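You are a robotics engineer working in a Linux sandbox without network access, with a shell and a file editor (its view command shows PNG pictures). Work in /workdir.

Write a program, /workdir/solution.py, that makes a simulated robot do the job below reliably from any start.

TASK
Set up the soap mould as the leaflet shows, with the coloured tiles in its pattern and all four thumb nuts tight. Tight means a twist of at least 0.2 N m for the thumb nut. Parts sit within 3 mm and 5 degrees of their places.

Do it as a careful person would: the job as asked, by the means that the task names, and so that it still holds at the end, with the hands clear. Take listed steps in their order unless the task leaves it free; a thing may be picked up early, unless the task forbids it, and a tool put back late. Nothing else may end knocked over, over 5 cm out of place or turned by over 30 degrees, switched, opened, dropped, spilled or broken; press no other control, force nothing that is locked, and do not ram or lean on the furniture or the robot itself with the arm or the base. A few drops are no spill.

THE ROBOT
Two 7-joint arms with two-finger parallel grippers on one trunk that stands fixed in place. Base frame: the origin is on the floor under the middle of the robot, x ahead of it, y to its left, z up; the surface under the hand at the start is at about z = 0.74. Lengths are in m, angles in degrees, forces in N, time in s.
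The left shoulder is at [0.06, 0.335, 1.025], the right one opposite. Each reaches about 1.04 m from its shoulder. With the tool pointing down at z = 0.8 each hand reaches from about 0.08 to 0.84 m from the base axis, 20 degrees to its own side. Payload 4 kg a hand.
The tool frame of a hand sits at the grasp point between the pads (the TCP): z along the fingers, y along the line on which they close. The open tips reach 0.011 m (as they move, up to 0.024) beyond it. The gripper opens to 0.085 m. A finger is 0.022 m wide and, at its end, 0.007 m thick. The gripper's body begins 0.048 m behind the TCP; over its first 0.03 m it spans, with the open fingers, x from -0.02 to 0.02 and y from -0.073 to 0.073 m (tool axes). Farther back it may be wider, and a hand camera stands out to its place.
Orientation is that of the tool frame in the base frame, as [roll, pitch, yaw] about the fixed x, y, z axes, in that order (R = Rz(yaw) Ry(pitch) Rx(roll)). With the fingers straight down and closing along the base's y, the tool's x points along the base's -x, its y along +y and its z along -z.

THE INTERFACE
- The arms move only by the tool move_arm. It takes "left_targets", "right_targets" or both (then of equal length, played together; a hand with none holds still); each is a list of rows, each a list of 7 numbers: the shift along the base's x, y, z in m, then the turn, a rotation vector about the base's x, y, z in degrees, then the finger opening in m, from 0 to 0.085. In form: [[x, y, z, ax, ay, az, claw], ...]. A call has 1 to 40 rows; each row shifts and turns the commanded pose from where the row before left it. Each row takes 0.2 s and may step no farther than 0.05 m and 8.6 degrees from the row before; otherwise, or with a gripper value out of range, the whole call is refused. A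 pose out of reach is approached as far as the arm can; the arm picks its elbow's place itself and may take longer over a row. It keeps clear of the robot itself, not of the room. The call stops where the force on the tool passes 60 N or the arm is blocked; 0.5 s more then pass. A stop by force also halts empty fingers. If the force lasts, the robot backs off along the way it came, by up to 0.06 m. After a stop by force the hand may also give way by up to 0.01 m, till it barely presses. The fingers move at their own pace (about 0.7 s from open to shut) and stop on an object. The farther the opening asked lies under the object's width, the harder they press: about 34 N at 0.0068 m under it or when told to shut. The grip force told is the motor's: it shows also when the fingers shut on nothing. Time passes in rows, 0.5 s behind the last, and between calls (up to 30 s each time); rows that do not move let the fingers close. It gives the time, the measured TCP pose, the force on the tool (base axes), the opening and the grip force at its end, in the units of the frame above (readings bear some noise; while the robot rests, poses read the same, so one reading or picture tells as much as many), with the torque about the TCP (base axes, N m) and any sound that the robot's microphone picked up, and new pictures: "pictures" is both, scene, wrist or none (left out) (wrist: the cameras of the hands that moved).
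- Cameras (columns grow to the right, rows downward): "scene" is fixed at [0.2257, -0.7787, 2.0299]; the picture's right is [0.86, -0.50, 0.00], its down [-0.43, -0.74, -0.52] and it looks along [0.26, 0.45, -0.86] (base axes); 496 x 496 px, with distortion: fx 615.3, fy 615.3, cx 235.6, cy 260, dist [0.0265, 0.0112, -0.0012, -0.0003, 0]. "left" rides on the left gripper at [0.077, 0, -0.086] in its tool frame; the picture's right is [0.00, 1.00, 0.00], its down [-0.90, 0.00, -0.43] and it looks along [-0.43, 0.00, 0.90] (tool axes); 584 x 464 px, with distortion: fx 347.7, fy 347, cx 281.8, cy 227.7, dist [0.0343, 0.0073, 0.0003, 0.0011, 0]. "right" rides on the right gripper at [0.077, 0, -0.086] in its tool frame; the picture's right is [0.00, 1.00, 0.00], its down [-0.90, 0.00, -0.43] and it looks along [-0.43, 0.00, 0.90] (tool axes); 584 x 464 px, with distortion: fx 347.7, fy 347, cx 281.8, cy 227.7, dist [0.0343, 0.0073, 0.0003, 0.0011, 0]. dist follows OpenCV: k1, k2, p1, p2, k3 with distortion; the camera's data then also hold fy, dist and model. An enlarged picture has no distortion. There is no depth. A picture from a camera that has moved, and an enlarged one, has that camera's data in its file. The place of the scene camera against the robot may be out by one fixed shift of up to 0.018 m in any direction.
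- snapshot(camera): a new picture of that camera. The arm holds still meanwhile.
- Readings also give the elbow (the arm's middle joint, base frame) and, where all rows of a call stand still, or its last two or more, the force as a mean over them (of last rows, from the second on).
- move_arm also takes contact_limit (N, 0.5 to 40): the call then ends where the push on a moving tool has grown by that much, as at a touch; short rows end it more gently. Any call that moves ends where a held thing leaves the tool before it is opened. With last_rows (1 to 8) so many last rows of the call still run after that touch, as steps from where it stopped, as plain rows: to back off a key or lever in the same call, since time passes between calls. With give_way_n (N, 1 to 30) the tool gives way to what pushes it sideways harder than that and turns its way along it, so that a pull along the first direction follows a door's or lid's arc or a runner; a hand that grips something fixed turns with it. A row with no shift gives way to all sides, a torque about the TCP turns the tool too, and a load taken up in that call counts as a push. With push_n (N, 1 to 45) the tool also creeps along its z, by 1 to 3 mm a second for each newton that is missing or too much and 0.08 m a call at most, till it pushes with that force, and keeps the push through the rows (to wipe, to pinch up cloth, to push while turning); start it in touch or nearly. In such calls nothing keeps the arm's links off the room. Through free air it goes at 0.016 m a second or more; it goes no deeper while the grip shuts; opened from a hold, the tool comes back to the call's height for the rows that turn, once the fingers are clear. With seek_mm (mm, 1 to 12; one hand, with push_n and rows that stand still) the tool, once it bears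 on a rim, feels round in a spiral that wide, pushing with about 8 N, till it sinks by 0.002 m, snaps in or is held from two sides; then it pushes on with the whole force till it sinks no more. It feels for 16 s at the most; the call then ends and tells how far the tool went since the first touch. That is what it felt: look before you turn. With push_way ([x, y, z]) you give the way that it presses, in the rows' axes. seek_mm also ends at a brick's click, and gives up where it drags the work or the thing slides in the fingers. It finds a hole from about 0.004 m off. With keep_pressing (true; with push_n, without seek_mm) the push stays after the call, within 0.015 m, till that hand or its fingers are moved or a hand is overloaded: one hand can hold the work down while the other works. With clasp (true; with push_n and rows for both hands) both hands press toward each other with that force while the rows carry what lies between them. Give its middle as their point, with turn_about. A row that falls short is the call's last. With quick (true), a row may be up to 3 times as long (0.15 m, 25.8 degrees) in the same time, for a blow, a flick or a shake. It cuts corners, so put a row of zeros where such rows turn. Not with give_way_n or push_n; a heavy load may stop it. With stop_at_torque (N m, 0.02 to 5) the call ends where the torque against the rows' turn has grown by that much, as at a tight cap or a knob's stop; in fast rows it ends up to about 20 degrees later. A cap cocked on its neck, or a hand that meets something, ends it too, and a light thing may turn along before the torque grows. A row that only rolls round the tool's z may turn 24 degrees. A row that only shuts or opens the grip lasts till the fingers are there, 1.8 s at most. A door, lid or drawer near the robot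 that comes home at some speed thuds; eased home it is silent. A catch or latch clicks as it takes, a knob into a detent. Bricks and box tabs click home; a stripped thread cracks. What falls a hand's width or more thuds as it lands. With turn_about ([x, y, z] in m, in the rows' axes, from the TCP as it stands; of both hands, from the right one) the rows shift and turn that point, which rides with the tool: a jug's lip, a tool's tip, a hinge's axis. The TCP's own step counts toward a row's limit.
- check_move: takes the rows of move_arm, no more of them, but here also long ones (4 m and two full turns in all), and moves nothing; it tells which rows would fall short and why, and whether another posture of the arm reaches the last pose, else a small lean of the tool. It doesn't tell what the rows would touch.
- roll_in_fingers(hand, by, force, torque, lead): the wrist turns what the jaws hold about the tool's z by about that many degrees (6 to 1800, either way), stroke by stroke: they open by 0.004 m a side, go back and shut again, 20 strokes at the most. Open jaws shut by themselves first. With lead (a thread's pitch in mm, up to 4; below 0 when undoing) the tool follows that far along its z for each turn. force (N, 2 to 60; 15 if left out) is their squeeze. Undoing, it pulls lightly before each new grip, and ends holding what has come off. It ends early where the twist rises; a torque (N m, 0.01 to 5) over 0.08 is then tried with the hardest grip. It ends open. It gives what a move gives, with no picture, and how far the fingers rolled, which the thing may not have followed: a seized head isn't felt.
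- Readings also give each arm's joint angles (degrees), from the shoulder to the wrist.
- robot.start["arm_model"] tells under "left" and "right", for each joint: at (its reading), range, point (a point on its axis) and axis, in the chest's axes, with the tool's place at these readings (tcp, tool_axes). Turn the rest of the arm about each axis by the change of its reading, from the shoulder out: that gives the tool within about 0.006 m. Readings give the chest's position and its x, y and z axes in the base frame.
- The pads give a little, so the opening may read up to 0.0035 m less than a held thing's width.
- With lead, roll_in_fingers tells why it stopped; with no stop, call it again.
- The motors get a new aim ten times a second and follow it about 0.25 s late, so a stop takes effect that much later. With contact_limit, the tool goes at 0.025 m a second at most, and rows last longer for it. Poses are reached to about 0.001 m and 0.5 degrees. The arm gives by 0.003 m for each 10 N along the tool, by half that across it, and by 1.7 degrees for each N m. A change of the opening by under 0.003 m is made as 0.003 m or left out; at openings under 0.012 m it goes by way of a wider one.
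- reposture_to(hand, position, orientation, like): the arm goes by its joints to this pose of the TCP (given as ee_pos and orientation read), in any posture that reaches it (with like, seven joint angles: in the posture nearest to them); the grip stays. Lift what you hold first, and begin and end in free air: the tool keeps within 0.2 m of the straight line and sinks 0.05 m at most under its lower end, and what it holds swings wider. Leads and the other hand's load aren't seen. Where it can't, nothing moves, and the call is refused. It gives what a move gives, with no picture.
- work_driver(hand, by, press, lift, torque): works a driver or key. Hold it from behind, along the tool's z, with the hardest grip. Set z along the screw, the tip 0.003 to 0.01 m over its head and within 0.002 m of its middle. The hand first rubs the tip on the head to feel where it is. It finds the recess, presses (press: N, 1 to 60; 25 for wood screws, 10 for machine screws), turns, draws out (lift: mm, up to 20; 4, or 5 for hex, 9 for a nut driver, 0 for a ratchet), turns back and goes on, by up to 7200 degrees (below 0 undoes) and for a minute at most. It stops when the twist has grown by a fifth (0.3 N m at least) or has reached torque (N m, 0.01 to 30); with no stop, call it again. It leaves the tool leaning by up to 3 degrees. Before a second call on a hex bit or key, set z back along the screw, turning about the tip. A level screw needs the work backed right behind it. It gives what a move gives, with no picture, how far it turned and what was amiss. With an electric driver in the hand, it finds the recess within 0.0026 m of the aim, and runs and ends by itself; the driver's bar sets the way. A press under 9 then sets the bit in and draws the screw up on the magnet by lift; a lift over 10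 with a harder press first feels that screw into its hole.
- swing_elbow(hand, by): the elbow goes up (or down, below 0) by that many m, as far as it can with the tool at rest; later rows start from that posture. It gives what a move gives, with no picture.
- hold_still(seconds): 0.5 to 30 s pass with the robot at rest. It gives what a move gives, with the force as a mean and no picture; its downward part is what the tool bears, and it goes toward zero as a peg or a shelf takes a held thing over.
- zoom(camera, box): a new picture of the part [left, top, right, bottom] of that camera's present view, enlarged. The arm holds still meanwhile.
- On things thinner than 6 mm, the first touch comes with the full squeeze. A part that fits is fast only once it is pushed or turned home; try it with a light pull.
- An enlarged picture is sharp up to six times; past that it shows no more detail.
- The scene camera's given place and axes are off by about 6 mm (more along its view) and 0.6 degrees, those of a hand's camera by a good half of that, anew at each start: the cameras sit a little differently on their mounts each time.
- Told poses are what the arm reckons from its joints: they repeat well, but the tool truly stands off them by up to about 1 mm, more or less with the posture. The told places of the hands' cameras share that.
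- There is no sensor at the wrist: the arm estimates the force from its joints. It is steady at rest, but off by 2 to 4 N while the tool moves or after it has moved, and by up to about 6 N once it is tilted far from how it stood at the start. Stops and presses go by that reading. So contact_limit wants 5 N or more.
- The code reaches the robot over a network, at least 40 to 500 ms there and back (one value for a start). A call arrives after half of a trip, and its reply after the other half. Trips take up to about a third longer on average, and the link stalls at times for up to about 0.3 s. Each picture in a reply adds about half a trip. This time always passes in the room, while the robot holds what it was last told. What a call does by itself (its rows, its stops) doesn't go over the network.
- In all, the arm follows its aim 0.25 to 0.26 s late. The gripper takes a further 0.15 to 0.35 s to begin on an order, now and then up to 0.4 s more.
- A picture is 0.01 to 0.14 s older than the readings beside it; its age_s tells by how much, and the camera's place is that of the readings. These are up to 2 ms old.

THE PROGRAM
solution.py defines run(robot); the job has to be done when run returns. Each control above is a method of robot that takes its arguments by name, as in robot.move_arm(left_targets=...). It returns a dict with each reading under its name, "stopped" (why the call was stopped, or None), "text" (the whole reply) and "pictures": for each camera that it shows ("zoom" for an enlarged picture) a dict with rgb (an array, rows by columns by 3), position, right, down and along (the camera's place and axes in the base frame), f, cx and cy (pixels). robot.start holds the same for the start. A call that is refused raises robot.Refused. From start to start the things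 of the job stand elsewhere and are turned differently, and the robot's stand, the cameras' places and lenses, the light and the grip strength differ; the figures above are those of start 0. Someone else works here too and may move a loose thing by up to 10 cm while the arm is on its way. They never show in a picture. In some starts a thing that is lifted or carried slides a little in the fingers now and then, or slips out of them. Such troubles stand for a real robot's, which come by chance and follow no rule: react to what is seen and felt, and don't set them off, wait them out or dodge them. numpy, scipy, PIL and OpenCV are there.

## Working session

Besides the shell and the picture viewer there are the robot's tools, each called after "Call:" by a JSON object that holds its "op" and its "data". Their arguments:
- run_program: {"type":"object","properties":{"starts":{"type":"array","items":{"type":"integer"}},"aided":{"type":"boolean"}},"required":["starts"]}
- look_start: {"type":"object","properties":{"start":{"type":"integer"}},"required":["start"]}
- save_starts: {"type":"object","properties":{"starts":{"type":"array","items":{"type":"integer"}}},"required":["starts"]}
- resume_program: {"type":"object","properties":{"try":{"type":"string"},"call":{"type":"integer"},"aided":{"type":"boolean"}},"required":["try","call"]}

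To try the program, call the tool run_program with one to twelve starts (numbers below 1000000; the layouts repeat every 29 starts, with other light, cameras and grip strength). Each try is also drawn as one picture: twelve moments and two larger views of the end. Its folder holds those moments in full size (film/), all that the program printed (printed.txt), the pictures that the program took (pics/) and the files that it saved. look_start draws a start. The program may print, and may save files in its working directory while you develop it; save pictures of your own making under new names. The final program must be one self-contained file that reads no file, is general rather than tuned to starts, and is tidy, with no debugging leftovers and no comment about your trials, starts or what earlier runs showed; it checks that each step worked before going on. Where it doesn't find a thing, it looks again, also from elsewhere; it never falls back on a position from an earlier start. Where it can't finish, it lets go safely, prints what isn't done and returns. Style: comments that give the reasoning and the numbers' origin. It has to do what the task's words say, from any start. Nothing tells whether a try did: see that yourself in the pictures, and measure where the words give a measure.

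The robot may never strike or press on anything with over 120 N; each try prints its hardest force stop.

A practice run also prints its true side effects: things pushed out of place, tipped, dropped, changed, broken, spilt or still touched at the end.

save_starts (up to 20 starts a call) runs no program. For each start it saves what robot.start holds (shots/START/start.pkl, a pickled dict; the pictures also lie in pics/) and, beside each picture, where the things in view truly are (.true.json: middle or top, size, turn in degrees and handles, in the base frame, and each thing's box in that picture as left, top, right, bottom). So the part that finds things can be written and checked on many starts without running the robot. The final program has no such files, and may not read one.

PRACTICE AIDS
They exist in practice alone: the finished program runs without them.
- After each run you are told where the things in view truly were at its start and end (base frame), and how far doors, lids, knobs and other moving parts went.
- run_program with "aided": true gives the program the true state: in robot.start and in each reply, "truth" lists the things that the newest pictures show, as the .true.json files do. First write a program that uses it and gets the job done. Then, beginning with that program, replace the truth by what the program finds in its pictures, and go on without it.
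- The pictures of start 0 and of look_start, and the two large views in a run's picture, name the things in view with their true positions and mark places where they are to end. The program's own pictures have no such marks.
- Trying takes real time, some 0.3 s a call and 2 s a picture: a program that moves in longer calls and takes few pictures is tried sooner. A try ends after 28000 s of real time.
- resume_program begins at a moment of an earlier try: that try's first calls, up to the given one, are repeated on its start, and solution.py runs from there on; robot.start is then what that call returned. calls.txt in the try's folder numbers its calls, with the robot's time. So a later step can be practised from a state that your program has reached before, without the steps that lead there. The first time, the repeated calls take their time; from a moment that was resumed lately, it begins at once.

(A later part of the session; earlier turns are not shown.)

```bash
cd /workdir && wc -l src/*.py && cat dev/mk
```

```text
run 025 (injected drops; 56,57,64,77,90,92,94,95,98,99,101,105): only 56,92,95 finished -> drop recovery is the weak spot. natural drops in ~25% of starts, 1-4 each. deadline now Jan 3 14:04
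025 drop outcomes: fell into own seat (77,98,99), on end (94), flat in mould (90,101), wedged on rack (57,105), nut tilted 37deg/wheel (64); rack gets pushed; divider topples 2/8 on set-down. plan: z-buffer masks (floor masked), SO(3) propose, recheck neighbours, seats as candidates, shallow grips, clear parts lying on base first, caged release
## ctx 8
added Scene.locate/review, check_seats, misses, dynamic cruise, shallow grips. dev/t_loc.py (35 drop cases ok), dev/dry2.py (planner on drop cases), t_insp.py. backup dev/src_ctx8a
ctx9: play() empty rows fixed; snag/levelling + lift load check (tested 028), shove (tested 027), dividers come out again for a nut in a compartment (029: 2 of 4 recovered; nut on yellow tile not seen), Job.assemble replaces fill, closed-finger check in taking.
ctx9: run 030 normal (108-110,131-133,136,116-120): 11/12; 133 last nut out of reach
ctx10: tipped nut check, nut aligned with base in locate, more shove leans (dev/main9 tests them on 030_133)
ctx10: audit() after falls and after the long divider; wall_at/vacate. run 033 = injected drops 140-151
run 033: 4/12 (140,142,145,149). fails: nut on floor 143,144,151; nut unseen 141,150; end board on rack 146; audit/tiles 147; divider in mould ungrippable 148; 62N stop in 140
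ctx10: low_route for nuts, dip fix, deeper thin grips; 033 logs lost in restart. dev/main10 = many drops, no tightening (run 034); dev/nat.py lists natural drops
run 034 (main10; 140,141,146,147,148,150,152-157): done 154,156(!nut on floor),157; 4 nuts on floor. TODO keep side's x direction after a fall (not upside down)
    83 src/00_head.py
   311 src/10_view.py
   131 src/15_find.py
   186 src/20_parts.py
    63 src/25_leaflet.py
   293 src/30_arm.py
   238 src/40_scene.py
   302 src/50_plan.py
   290 src/60_hands.py
   457 src/70_job.py
  2354 total
#!/bin/sh
cd /workdir; cat src/[0-8]*.py "$@" dev/harness.py > solution.py; python -m py_compile solution.py && rm -rf __pycache__
```

```bash
cd /workdir && cat src/50_plan.py
```

```text
# ---------------------------------------------------------------- planning

HEADROOM = 0.03             # of hand and load over the highest thing on the table: a load may sag
PLAY = 7 * MM               # between each open finger and the part that it goes for
TIGHT = 3.5 * MM            # the same where parts stand close together
LEANS = (0, 12, -12, 24, -24, 36, -36, 48, -48, 60, -60)    # a leaning tool reaches farther
MEETING = np.array([0.46, 0.0, 0.98])       # free air in front of the robot, where the hands meet


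class Grip:
    """A way to hold a part. up (to the hand) and across (the closing line) are in its frame.

    lean: about the closing line; roll: about the part's length, so that the pads tip
    the part as they close. tool is the hand's pose once they have, take the one before.
    shallow: with the very tips, which is good for clearing a part away only."""

    def __init__(self, kind, up, across, offset, lean, roll=0, play=PLAY, shallow=False):
        self.height = height = np.abs(up) @ kind.size
        depth = min(22 * MM, max(height - 2.5 * MM, 0.8 * height))
        round_ = kind is NUT and abs(across[2]) < 0.5
        self.width = kind.width if round_ else np.abs(across) @ kind.size
        # From the top, across the thickness or the boss: the hold in which a part is fitted.
        self.proper = up[2] > 0.5 and (round_ or abs(across[1]) > 0.5)
        if self.proper:
            self.width, depth = kind.width, kind.depth
        if shallow:
            self.proper, depth = False, min(8 * MM, depth / 2)
        rot = turn(across, lean) @ np.c_[np.cross(up, across), across, -up]
        tips = kind.hull[0][:3, 3] + (offset, 0, 0) + up * (height / 2 - depth)
        pivot = frame(tips + up * depth / 2)
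        # A leaning pad reaches down with a corner, so its middle stays higher and goes on farther.
        slant = np.radians(lean)
        tips += (up * 10 * abs(np.sin(slant)) + np.cross(up, across) * 8 * np.sin(2 * slant)) * MM
        self.tool = frame(tips - rot[:, 2] * tip_depth(self.width), rot)
        self.take = pivot @ frame(rot=turn("x", roll)) @ inv(pivot) @ self.tool
        self.opening = self.width + 2 * play + depth * abs(np.sin(np.radians(roll)))
        self.load = moved(inv(self.tool), [kind.hull])
        self.up, self.offset, self.lean, self.roll = up, abs(offset), abs(lean), abs(roll)
        self.cost = (self.lean + 400 * self.offset + 4 * self.roll + 20 * (play < PLAY) + 30 * shallow
                     + 30 * (up[2] > 0.5 and not self.proper))


def grips(kind, up=UP):
    """All ways to take a part of which the side nearest to up (own frame) lies on top."""
    k = np.abs(up).argmax()
    return grips_from(kind, k, np.sign(up[k]))


@functools.lru_cache(None)
def grips_from(kind, k, sign):
    up = np.eye(3)[k] * sign
    lines = [s * e for e in np.eye(3) for s in (1, -1) if e @ up == 0 and e @ kind.size < 0.06]
    if kind is NUT and k == 2:
        lines = [turn("z", angle)[0] for angle in range(0, 360, 30)]
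    offsets = [0] if k == 0 else [*kind.offsets]
    ways = list(itertools.product(lines, offsets, LEANS))
    if kind.size[0] > 0.1 and k:
        if k == 2:
            ways += itertools.product(lines, offsets, (0, 24, -24), (15, -15, 30, -30))
        # A board that stands or lies close along something else may still be free toward an end.
        outer = np.linspace(0.046, kind.size[0] / 2 - 0.012, 1 + int(kind.size[0] / 0.1))
        ways += itertools.product(lines, [*outer, *-outer], LEANS)
        offsets += [*outer, *-outer]
    ways += itertools.product(lines, offsets, LEANS[:5], [0], [TIGHT], (False, True))
    return sorted((Grip(kind, up, *way) for way in ways), key=lambda grip: grip.cost)


class Planner(Scene):
    """Chooses arms, grips and places; it moves nothing."""

    def __init__(self, arms):
        super().__init__()
        self.arms = arms
        self.misses = []        # tool poses at which a grip came to nothing

    @property
    def cruise(self):
        tops = [p.middle[2] + np.abs(p.pose[2, :3]) @ p.kind.hull[1] for p in self.loose()]
        return max([TABLE + STUD_TOP * MM, *tops]) + HEADROOM

    def raised(self, tool, load=()):
        """A tool pose lifted as far as it takes to clear all parts."""
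        return shifted(tool, UP * max(0.0, self.cruise - lowest(moved(tool, [*hand_boxes(0.03), *load]))))

    def other(self, arm):
        return self.arms[arm is self.arms[0]]

    def room(self, tool, opening, *but):
        """Clearance of a hand from the table and from all things but the named ones."""
        hand = moved(tool, hand_boxes(opening))
        return min(clearance(hand, self.obstacles(tool[:3, 3], *but)), lowest(hand) - TABLE + 3 * MM)

    def effort(self, arm, tool, opening, load, *but):
        """How awkward a pose is for a hand that comes to it from above; infinite if it cannot."""
        over = self.raised(tool, load)
        if not (arm.reaches(tool) and arm.reaches(over)):
            return np.inf
        room = self.room(tool, opening, *but)
        if room < 1.5 * MM or clearance(moved(over, hand_boxes(opening)), self.card) < 10 * MM:
            return np.inf
        return abs(arm.wound(tool)) / 30 - min(room, 8 * MM) / MM + 10 * arm.stretch(tool)

    def failures(self, tool):
        """How often a hand has come to nothing at this very pose."""
        return sum(norm((T - tool)[:3, 3]) < 0.01 and (np.abs(T[:3, :3].T @ tool[:3, :3]).diagonal() > 0.985).all()
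                   for T in self.misses)

    def taking(self, arm, part, grip, pose=None, *but):
        """The effort to take a part; a grip that has failed there comes last."""
        tool = (part.pose if pose is None else pose) @ grip.take
        effort = self.effort(arm, tool, grip.opening, grip.load, part, *but)
        # The fingers must not close on a neighbour as well.
        if effort == np.inf or self.room(tool, grip.width, part, *but) < -2 * MM:
            return np.inf
        return effort + 60 * self.failures(tool)

    def fitting(self, arm, part, grip, slot):
        """The effort to fit a part with a grip, and the seat for it."""
        # A nut is turned in the hold in which it is set on, so the tool has to stand upright.
        if not grip.proper or grip.roll or grip.offset > 0.03 or grip.lean > (0 if slot.kind is NUT else 36):
            return np.inf, None
        return min(((self.effort(arm, self.base.pose @ seat @ grip.tool, grip.width + 10 * MM, grip.load, part), seat)
                    for seat in slot.seats), key=lambda way: way[0])

    def fitting_grips(self, part, slot):
        """The ways (cost, arm, grip) in which a part can be set into a slot."""
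        ways = [(grip.cost + self.fitting(arm, part, grip, slot)[0], arm, grip)
                for grip in grips(part.kind) for arm in self.arms]
        return sorted((way for way in ways if way[0] < np.inf), key=lambda way: way[0])

    def snag(self, part):
        """Where along its length a stud sticks deepest in a part that is not in its seat, or None."""
        tips = put(inv(part.pose) @ self.base.pose, np.array([(x, y, STUD_TOP) for x, y in STUDS]) * MM)
        inside = [(z, x) for x, y, z in tips if part.kind is SIDE and z > 0 and np.hypot(abs(x) - 0.11, y) < 0.01]
        return max(inside)[1] if inside else None

    def any_grips(self, part):
        """The ways (cost, arm, grip) to take a part just for moving it; it is drawn off a stud from close by."""
        snag = self.snag(part)
        return [(grip.cost + (0 if snag is None else 1500 * abs(grip.tool[0, 3] - 0.7 * snag)), arm, grip)
                for grip in grips(part.kind, part.pose[2, :3]) for arm in self.arms]

    def best_pick(self, part, ways, pose=None, *but):
        """The best of some ways (cost, arm, grip) once the taking is counted in, or None."""
        best = (np.inf,)
        for cost, arm, grip in ways:
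            # No taking has an effort below -8.
            if cost - 8 < best[0]:
                best = min(best, (cost + self.taking(arm, part, grip, pose, *but), arm, grip), key=lambda way: way[0])
        return best if best[0] < np.inf else None

    def wall_at(self, around):
        """The slot of the divider that has to come out next to make room in some boxes, or None."""
        walls = [slot for slot in self.slots if slot.kind in (SHORT, LONG) and slot.done]
        near = [slot for slot in walls if clearance(slot.part.bulk, around) < -0.005]
        # The long divider locks the short ones.
        return None if not near else walls[-1] if walls[-1].kind is LONG else near[0]

    def best_shove(self, part):
        """How to push a part to where the fingers have room for it: (arm, tool, shift) or None."""
        hull, ways = moved(part.pose, [part.kind.hull]), self.any_grips(part)
        T, half = hull[0]
        others = [*self.card, *(b for p in self.things(part) for b in p.solids)]
        for length, k, sign in itertools.product((0.025, 0.05, 0.1), np.flatnonzero(np.abs(T[2, :3]) < 0.5), (1, -1)):
            way = sign * unit(T[:3, k] * (1, 1, 0))
            # What the part lies against or on will guide it.
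            swept = [(shifted(T, way * d), half) for d in np.linspace(0, length, 6)]
            if (clearance(swept, others) < -3 * MM or self.inland(put(swept[-1][0], CORNERS * half)).min() < 0.03
                    or not self.best_pick(part, ways, shifted(part.pose, way * length))):
                continue
            behind = frame(T[:3, 3] - way * (half[k] + 0.016), np.c_[way, np.cross(UP, way), UP])
            leans = [(0, 0), *(turn("z", a)[:2, :2] @ way[:2] * lean for lean in (10, 20, 40) for a in range(0, 360, 45))]
            for lean, arm, twist in itertools.product(leans, self.arms, (90, -90, 0, 180)):
                rot = leaning(heading(behind) + twist, lean)
                tool = frame(behind[:3, 3] - rot[:, 2] * tip_depth(0), rot)
                tool = shifted(tool, UP * (lowest(hull) + MM - lowest(moved(tool, hand_boxes(0)))))
                if (not self.failures(tool) and clearance(moved(tool, hand_boxes(0)), hull) > 2 * MM and all(
                        self.effort(arm, shifted(tool, way * d), 0, (), part) < np.inf for d in (0, length / 2, length))):
                    return arm, tool, way * (length + 0.008)
        return None

    def meeting(self, kind, giver, grip):
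        """Where a part that is held the wrong way up passes to the other hand: (pose, grip) or None."""
        taker = self.other(giver)
        hold = moved(grip.tool, hand_boxes(grip.width + 8 * MM))
        for second in grips(kind):
            if not second.proper or second.lean or second.roll or clearance(
                    hold, moved(second.tool, hand_boxes(second.opening))) < 1.5 * MM:
                continue
            # The hands come from their own sides, both leaning alike.
            a, b = grip.tool[:3, 2], second.tool[:3, 2]
            sideways = unit(b - a) * giver.side
            for down in [unit(a + b)] if a @ b > -0.9 else [turn(a, k) @ grip.tool[:3, 0] for k in range(0, 360, 45)]:
                pose = frame(MEETING, np.array([np.cross(down, sideways), sideways, -down])) @ inv(kind.hull[0])
                if all(arm.reaches(pose @ g.tool) and abs(arm.wound(pose @ g.tool)) < 110
                       for arm, g in ((giver, grip), (taker, second))):
                    return pose, second
        return None

    def passing_grips(self, part, slot):
        """The ways (cost, arm, grip) to take a part that is not upright and hand it over.

        It is best if the other hand can fit it straight away."""
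        ways = []
        for grip, arm in itertools.product(grips(part.kind, part.pose[2, :3]), self.arms):
            if grip.lean <= 24 and not grip.roll and (meeting := self.meeting(part.kind, arm, grip)):
                fits = self.fitting(self.other(arm), part, meeting[1], slot)[0] < np.inf
                ways.append((grip.cost + 40 * (not fits), arm, grip))
        return sorted(ways, key=lambda way: way[0])

    def spot(self, arm, part, grip, ways, keep_free=()):
        """A free place where a hand can set a part down, so that one of the ways takes it again.

        With no ways, or none that works, any free place is given. The part keeps its top side."""
        level = turn("x", np.degrees(np.arctan2(*grip.up[1:]))) if grip.up[0] == 0 else turn("y", -90 * grip.up[0])
        centre, half = part.kind.hull
        taken = [*keep_free, *(b for p in self.things(part) for b in moved(p.pose, [p.kind.hull]))]
        spots = CELLS[::2, ::2].reshape(-1, 3)
        free = np.min([self.inland(spots), *(np.hypot(*np.maximum(np.abs(put(inv(T), spots)) - size, 0)[:, :2].T)
                                             for T, size in taken)], 0)
        spots = spots[free > 0.04]
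        # Best are places in front of the robot, near the hand's own side, with room round them.
        spots = spots[np.argsort(np.hypot(*(spots[:, :2] - (0.48, 0.12 * arm.side)).T)
                                 - 2 * np.minimum(free[free > 0.04], 0.07))]
        fallback = None
        for point, yaw in itertools.product(spots[:300], range(0, 360, 30)):
            pose = frame(point + UP * (np.abs(grip.up) @ half), turn("z", yaw) @ level) @ inv(centre)
            hull = moved(pose, [part.kind.hull])
            if (arm.stretch(pose @ grip.tool) < REACH
                    and self.inland(put(hull[0][0], CORNERS * half)).min() > 0.03
                    and clearance(hull, taken) > 0.015
                    and self.effort(arm, pose @ grip.tool, grip.opening, grip.load, part) < np.inf):
                if not ways or self.best_pick(part, ways, pose):
                    return pose, True
                fallback = pose if fallback is None else fallback
        return fallback, False

    def shortfall(self, base):
        """By how much an upright hand that turns a nut lacks reach or room, at the worst stud."""
        lacks = []
        for x, y in STUDS:
            tools = [frame(put(base, np.array([x, y, 105]) * MM), leaning(twist)) for twist in range(0, 360, 45)]
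            lacks.append(min(arm.stretch(tools[0]) for arm in self.arms) - (REACH - 0.012))
            if max(lacks) < 0:
                low = [b for tool in tools for b in moved(shifted(tool, -0.02 * UP), hand_boxes(0.04)[-1:])]
                lacks.append(0.02 - clearance(low, self.card))
        return max(lacks)

    def stud_holds(self, shift):
        """A stud and a tool pose for each hand, by which they can slide the base together; or None."""
        holds = [[], []]
        for k, (x, y), twist in itertools.product((0, 1), STUDS, range(0, 360, 45)):
            # The studs stand 10 mm proud of the sides.
            tool = frame(put(self.base.pose, np.array([x, y, STUD_TOP - 8.5]) * MM) + UP * tip_depth(STUD), leaning(twist))
            cost = sum(self.effort(self.arms[k], shifted(tool, d), STUD + 2 * PLAY, (), *self.things()) for d in (0, shift))
            if cost < np.inf:
                holds[k].append((cost, tool))
        for (_, left), (_, right) in sorted(itertools.product(*holds), key=lambda pair: pair[0][0] + pair[1][0]):
            if left[1, 3] > right[1, 3] + 0.06 and clearance(*(moved(T, hand_boxes(0.03)) for T in (left, right))) > 0.025:
                return left, right
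        return None

    def best_slide(self):
        """How to slide the base within reach: (shift, tool poses, swept boxes, parts in the way) or None."""
        base, best = self.base.pose, (np.inf, None)
        fixed = [*self.card, *self.rack.solids[:1]]
        least = min(5 * MM, clearance(moved(base, [BASE.hull]), fixed) - MM)
        shifts = [np.array([x, y, 0]) / 100 for x in range(-22, 3, 2) for y in range(-20, 21, 2)]
        for shift in sorted(shifts, key=norm):
            if norm(shift) > best[0]:
                break
            if self.shortfall(shifted(base, shift)) > 0:
                continue
            swept = [b for k in np.linspace(0.1, 1, 10) for b in moved(shifted(base, k * shift), [BASE.hull])]
            if clearance(swept, fixed) < least or self.inland(put(swept[-1][0], CORNERS * BASE.hull[1])).min() < 0.015:
                continue
            in_way = [p for p in self.loose() if clearance(swept, moved(p.pose, [p.kind.hull])) < 5 * MM]
            # Clearing a part away is as much bother as 0.1 m more of sliding.
            cost = norm(shift) + 0.1 * len(in_way)
            if cost < best[0] and (tools := self.stud_holds(shift)):
                best = cost, (shift, tools, swept, in_way)
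        return best[1]

    def lookouts(self, arm, point, distance):
        """Poses from which an arm's camera sees a point from a distance."""
        outward = unit((point - arm.shoulder)[:2])
        poses = [self.raised(arm.facing(point, leaning(twist, outward * lean), distance, -5))
                 for lean in (0, -15, 15, -30, 30, 45) for twist in range(0, 360, 30)]
        return [T for T in poses if arm.reaches(T) and self.room(T, WIDE_OPEN) > 0.015]

    def viewpoints(self, point, distance, count):
        """An arm, and poses from which its camera sees a point from well apart."""
        arm = self.arms[int(point[1] < 0)]
        poses = self.lookouts(arm, point, distance)
        chosen = sorted(poses, key=lambda T: norm((T @ LENS)[:2, 3] - point[:2]))[:1]
        while 0 < len(chosen) < count:
            # Apart counts up to 0.6 of the distance: beyond that a steeper view is better.
            chosen.append(max(poses, key=lambda T: 0.2 * (T @ LENS)[2, 3] + min(
                0.6 * distance, *(norm((T @ LENS - C @ LENS)[:3, 3]) for C in chosen))))
        return arm, sorted(chosen, key=lambda T: abs(arm.wound(T) - np.copysign(180, arm.wound_now)))
```

```bash
cd /workdir && cat src/60_hands.py
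```

```text
# ---------------------------------------------------------------- handling

SWEEPS = ((0.6, 0.42), (0.5, 0.33), (0.66, 0.36))     # how far ahead the cameras aim, and from how far
SKIM = 0.016        # of a carried nut over all things: it may slide down by 12 mm and still be held
# Points round the base (mm, its frame), 48 mm from its edges: there a low hand passes the mould.
DETOUR = [(125, 140), (180, 85), (180, -85), (125, -140), (-125, -140), (-180, -85), (-180, 85), (-125, 140)]


class Hands(Planner):
    """Looking, taking and setting down."""

    def __init__(self, robot):
        link = Link(robot)
        super().__init__([Arm(link, hand) for hand in HANDS])

    def route(self, arm, goal):
        """Poses that lead up, over all parts, round the leaflet and down to a goal."""
        start, end = self.raised(arm.aim, arm.load), self.raised(goal, arm.load)
        routes, rise = [], len(arm.swept([start]))
        # Where the direct way is no good, the arm draws in or goes higher before it swings.
        for extra, radius in itertools.product((0, 0.12), (REACH, 0.62, 0.54, 0.46)):
            inner = [arm.with_wrist(np.minimum(arm.wrist(T), (radius, np.inf, np.inf)), T[:3, :3]) for T in (start, end)]
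            # A hand that swings from one lean to another may dip on the way.
            dip = max(0.0, self.cruise - 0.012 - lowest(arm.swept([start, *inner, end])[rise:]))
            poses = [start, *(shifted(T, UP * (dip + extra)) for T in inner), end]
            poses = [T for T, before in zip([*poses, goal], [arm.aim, *poses]) if not np.allclose(T, before)]
            faults = (sum(not arm.reaches(T, 0.3) for T in arm.path(poses))
                      + 100 * (clearance(arm.swept(poses), self.card) < 6 * MM))
            routes.append((faults, poses))
            if not faults:
                break
        return min(routes, key=lambda route: route[0])[1]

    def low_route(self, arm, goal):
        """Poses that keep a nut close over the table and take it round the mould, or None.

        From full height, a nut that slips may roll off the table or fall between the dividers."""
        def risk(tour):
            corners = np.array([arm.aim[:3, 3], *tour, goal[:3, 3]])
            points = np.linspace(corners[:-1], corners[1:], 20)
            over_base = (np.abs(put(inv(self.base.pose), points)) < BASE.hull[1])[..., :2].all(-1)
            return np.hypot(*np.diff(corners[:, :2].T)) @ (1 + 8 * (over_base | (self.inland(points) < 0.03)).mean(0))

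        def least_height(T):
            T = shifted(T, UP * (TABLE + SKIM - lowest(moved(T, hand))))
            while clearance(moved(T, hand), things) < SKIM:
                T = shifted(T, UP * 0.008)
            return T[2, 3]

        if arm.part is None or arm.part.kind is not NUT or max(arm.aim[2, 2], goal[2, 2]) > -np.cos(np.radians(40)):
            return None
        hand, things = [*hand_boxes(NUT.width), *arm.load], [b for p in self.things() for b in p.bulk]
        ring = put(self.base.pose, np.c_[np.multiply(DETOUR, MM), np.full(8, goal[2, 3] - TABLE)])
        tours = [ring[(first + way * np.arange(n)) % 8] for first in range(8) for way in (1, -1) for n in range(1, 6)]
        for tour in sorted([[], *tours], key=risk)[:24]:
            poses = arm.path([self.raised(arm.aim, arm.load), *(frame(p, goal[:3, :3]) for p in tour), goal], 0.025)
            if all(arm.stretch(shifted(T, -0.07 * UP)) < REACH for T in poses):
                heights = ndimage.maximum_filter1d([*map(least_height, poses)], 3)
                poses = [frame((*T[:2, 3], z), T[:3, :3]) for T, z in zip(poses, heights)] + [goal]
                if all(arm.reaches(T, 0.3) for T in poses) and clearance(arm.swept(poses), self.card) > 10 * MM:
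                    note("low route", len(tour), len(poses), np.round((heights - heights.min()) * 1e3))  #dev
                    return poses
        return None

    def travel(self, arm, goal, claw=None, alone=True):
        """Take a hand to a pose in free air; alone: the other arm makes way first."""
        if alone:
            self.park(self.other(arm))
        # In free air the measured pose is the true commanded one; the reckoned one drifts.
        arm.aim = arm.pose
        if claw is not None and self.raised(arm.aim)[2, 3] > arm.aim[2, 3] + 0.01:
            arm.move(self.raised(arm.aim))       # the fingers must not spread among the parts
        arm.move(*(self.low_route(arm, goal) or self.route(arm, goal)), claw=claw, rest=2)
        miss = gap(goal, arm.pose)
        if norm(miss[:3]) > 0.01 or norm(miss[3:]) > np.radians(5):
            raise Trouble(f"the {arm.hand} arm did not get to its goal")
        arm.lift_elbow()

    def park(self, arm):
        if norm(arm.pose[:3, 3] - arm.home[:3, 3]) > 0.015:
            self.travel(arm, arm.home, alone=False)

    def look_from(self, arm, pose):
        self.travel(arm, pose, WIDE_OPEN)
        return arm.look()

    def sweep(self, arm, x, distance):
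        """Views of an arm's half of the table; the picture's long side lies along x."""
        rot = leaning(90 * arm.side, (0, -12 * arm.side))
        return [self.look_from(arm, arm.facing((x, y * arm.side, TABLE), rot, distance, -13.5))
                for y in (0.46, 0.23, 0.0)]

    def circle(self, point, distance, count=3):
        """Views of a point from several sides."""
        arm, poses = self.viewpoints(point, distance, count)
        return [self.look_from(arm, T) for T in poses]

    def inspect(self, part):
        """Measure how a part lies from close by; returns the views."""
        views = self.circle(part.middle, 0.26)
        T = self.locate(part, views, 0.03 + part.kind.size[0] / 2)
        note("inspect", part, T is None or S(gap(part.pose, T)))  #dev
        part.pose, part.state = (part.pose, "moved") if T is None else (T, "known")
        return views

    def find_again(self, part):
        """Look for a part round where it was, all over the table and in the mould; returns close views of it."""
        spot = np.r_[part.middle[:2], TABLE]
        looks = [lambda: self.circle(spot, 0.38),
                 lambda: [view for arm in self.arms for view in self.sweep(arm, *SWEEPS[0])],
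                 lambda: self.circle(self.base.middle, 0.3, 4),
                 lambda: [view for arm in self.arms for view in self.sweep(arm, *SWEEPS[1])]]
        for look in looks:
            views = look()
            if part.state == "fallen":
                self.review(views)
            if (T := self.locate(part, views, np.inf)) is not None:
                part.pose, part.state = T, "seen"
                views = self.inspect(part)
                if part.state == "known":
                    return views
        self.parts.remove(part)
        raise Trouble(f"the {part} is nowhere to be seen")

    def pick(self, arm, part, grip):
        note("===== pick", part, arm.hand, grip.lean, grip.proper, grip.width)  #dev
        self.travel(arm, self.raised(part.pose @ grip.take), grip.opening)
        view, doubt = arm.look(), sliding(part.pose, 7, 3 * (part.kind is not NUT))
        # From afar it is easy to mistake which face of a side has the grooves.
        starts = [part.pose @ flip for flip in part.kind.flips if flip[2, 2] > 0 and (part.upright or flip[0, 0] > 0)]
        fits = [fit([view], part.kind.shape, T, doubt, self.screens(part)) for T in starts]
        best = np.argmax([share for _, share, _ in fits])
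        T, share, _ = fits[best]
        note("sight", S(gap(part.pose, T)), [round(f[1], 2) for f in fits])  #dev
        if share < 0.7:
            part.state = "moved"
            raise Trouble(f"the {part} is no longer where it was")
        part.pose = T
        if best:
            raise Trouble(f"the {part} stands the other way round")
        self.close_on(arm, part, grip, UP)
        if self.snag(part) is not None:
            # Askew on a stud, a side jams like a drawer. It is set upright, then level about its higher end.
            end = frame((np.copysign(STUDS[0][0] * MM, part.pose[2, 0]), 0, 0))
            pivot = flat(*(part.pose @ end)[:3, 3], heading(part.pose))
            for slope in (np.degrees(np.arcsin(part.pose[2, 0])), 0):
                arm.move(pivot @ frame(rot=turn("y", -slope)) @ inv(arm.held @ end), step=0.003)
            note("levelled", arm.reading("contact_force"))  #dev
        self.lift(arm)

    def lift(self, arm):
        """Raise the held part clear of what it lay on; if the base comes up with it, put it back."""
        start, part = arm.aim, arm.part
        for _ in range(4):
            free = clearance(moved(arm.pose, arm.load), self.base.bulk) > MM
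            arm.move(shifted(arm.aim, UP * 0.02), step=0.01)
            if free:
                return
            # No part weighs 1.5 N, the base with its tiles weighs 10, and the reading is off by up to 6.
            if arm.reading("contact_force")[2] < -8:
                arm.go(start, step=0.005, contact_limit=20)
                self.misses.append(start)
                self.let_go(arm, arm.way.opening)
                part.state, self.base.state = "fallen", "moved"
                raise Trouble(f"the {part} is stuck in the mould")

    def close_on(self, arm, part, grip, back):
        """Go in on a part, against the direction back, and grip it."""
        def give_up(why):
            arm.aim = arm.pose
            arm.grip(grip.opening)
            arm.move(shifted(arm.aim, back * 0.06))
            self.misses.append(tool)
            part.state = part.state if part.state == "held" else "moved"
            raise Trouble(f"the {part} could not be gripped: {why}")

        tool = part.pose @ grip.take
        arm.aim = arm.pose
        arm.move(shifted(tool, back * 0.035), rest=2)
        arm.go(shifted(tool, arm.aim[:3, 3] - arm.pose[:3, 3]), contact_limit=10)
        if norm(arm.pose[:3, 3] - tool[:3, 3]) > 5 * MM:
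            give_up("the fingers met something")
        if grip.height < 6 * MM:
            # So little stands proud that the tips must scrape what it lies on; they swing down as they close.
            # Beside a part that rests on others, they must not get deep enough to catch those.
            others = [b for p in self.things(part) for b in p.solids] if levelled(part.kind, part.pose)[1] else []
            deeper = next((d for d in (0.006, 0.004) if clearance(
                moved(shifted(tool, -UP * d), hand_boxes(grip.width)[:2]), others) > 0), 0.002)
            note("deeper", deeper)  #dev
            arm.go(shifted(arm.aim, -UP * deeper), step=0.0015, contact_limit=7)
            arm.aim = arm.pose
            arm.move(shifted(arm.aim, UP * (tip_depth(grip.width) - tip_depth(grip.opening))), rest=1)
        arm.grip(0.0)
        miss = gap(tool, arm.pose)
        note("grip", arm.opening, S(miss))  #dev
        if abs(arm.opening - grip.width) > 2 * MM:
            give_up("it is not between the fingers")
        part.state = "held"
        # The pads centre and square the part; only a miss along their faces remains.
        arm.part, arm.way, arm.held = part, grip, inv(grip.tool @ frame(miss[:3] * (1, 0, 1)))

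    def let_go(self, arm, opening, back=UP):
        part, arm.part = arm.part, None
        part.pose = arm.pose @ arm.held
        arm.grip(opening)
        arm.aim = arm.pose
        arm.move(self.raised(shifted(arm.aim, back * 0.06)), rest=1)

    def set_down(self, arm, pose):
        """Stand the held part at a free spot. It is let go only when the table bears it."""
        part, tool = arm.part, pose @ inv(arm.held)
        note("set down", part, pose[:3, 3], heading(pose))  #dev
        self.travel(arm, self.raised(tool, arm.load))
        arm.move(shifted(tool, UP * 0.025))
        arm.go(shifted(tool, -UP * 0.006), step=0.003, contact_limit=8)
        note("touch", S(gap(tool, arm.pose)))  #dev
        self.let_go(arm, arm.way.opening)
        T, share, _ = fit([arm.look()], part.kind.shape, pose, sliding(pose, 6, 4), self.screens(part))
        note("stands", S(gap(pose, T)), share)  #dev
        # From above, a nut looks much the same whichever way up it has come to lie.
        part.pose, part.state = T, "known" if share > 0.7 and part.kind is not NUT else "fallen"

    def set_aside(self, arm, ways=()):
        self.lift(arm)
        pose, _ = self.spot(arm, arm.part, arm.way, ways)
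        if pose is None:
            raise Trouble(f"there is no free spot for the {arm.part}")
        self.set_down(arm, pose)

    def relay(self, part, ways, keep_free=()):
        """Move a part to a spot from which one of the ways (cost, arm, grip) can take it."""
        options = self.any_grips(part)
        for _ in range(6):
            best = self.best_pick(part, options)
            if best is None:
                break
            _, arm, grip = best
            pose, serves = self.spot(arm, part, grip, ways, keep_free)
            if serves:
                self.pick(arm, part, grip)
                return self.set_down(arm, pose)
            options = [way for way in options if way[2] is not grip or way[1] is not arm]
        # A neighbour may stand too close for the fingers; then that one has to make way.
        around = moved(part.pose, [part.kind.hull], 0.03)
        neighbours = [p for p in self.loose(part) if not keep_free and clearance(p.bulk, around) < 0]
        costs = {p: (self.best_pick(part, options, None, p) or (np.inf,))[0] for p in (None, *neighbours)}
        if min(costs.values()) == np.inf:
            if shove := self.best_shove(part):
                return self.shove(part, *shove)
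            if not keep_free and (wall := self.wall_at(around)):
                return self.relay(wall.vacate(), (), around)
        for other in sorted(neighbours, key=costs.get):
            if self.best_pick(other, self.any_grips(other)):
                return self.relay(other, (), around)
        part.state = "moved"        # perhaps it does not lie as was thought
        raise Trouble(f"no hand can bring the {part} to where it is needed")

    def shove(self, part, arm, tool, shift):
        """Push a part along with the shut fingers."""
        note("===== shove", part, arm.hand, shift)  #dev
        self.travel(arm, self.raised(tool), 0.0)
        arm.move(shifted(tool, UP * 0.035), rest=1)
        # The tips feel for the ground, so as to pass 1 mm over it and not over the part.
        arm.go(shifted(tool, -UP * 0.004), step=0.003, contact_limit=7)
        arm.move(shifted(arm.aim, UP * 0.003))
        arm.go(shifted(arm.aim, shift), step=0.005, contact_limit=10)
        arm.move(shifted(arm.aim, -unit(shift) * 0.005), self.raised(shifted(arm.aim, -unit(shift) * 0.005)))
        self.misses.append(tool)
        part.pose, part.state = shifted(part.pose, shift), "fallen"

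    def hand_over(self, giver):
        """Pass a part that is held the wrong way up to the other hand, which takes it by its top."""
        part, taker = giver.part, self.other(giver)
        pose, grip = self.meeting(part.kind, giver, giver.way)
        self.travel(giver, pose @ inv(giver.held))
        part.pose = giver.pose @ giver.held
        back = part.pose[:3, 2]
        self.travel(taker, shifted(part.pose @ grip.tool, back * 0.07), grip.opening, alone=False)
        giver.move(rest=1)
        T, share, _ = fit([taker.look()], part.kind.shape, part.pose, spread(4, 3),
                          moved(giver.pose, hand_boxes(giver.opening), MM))
        note("offered", S(gap(part.pose, T)), share)  #dev
        if share > 0.7:
            part.pose = T
        self.close_on(taker, part, grip, back)
        self.let_go(giver, giver.way.width + 8 * MM, -giver.pose[:3, 2])
        self.park(giver)
        return taker
```

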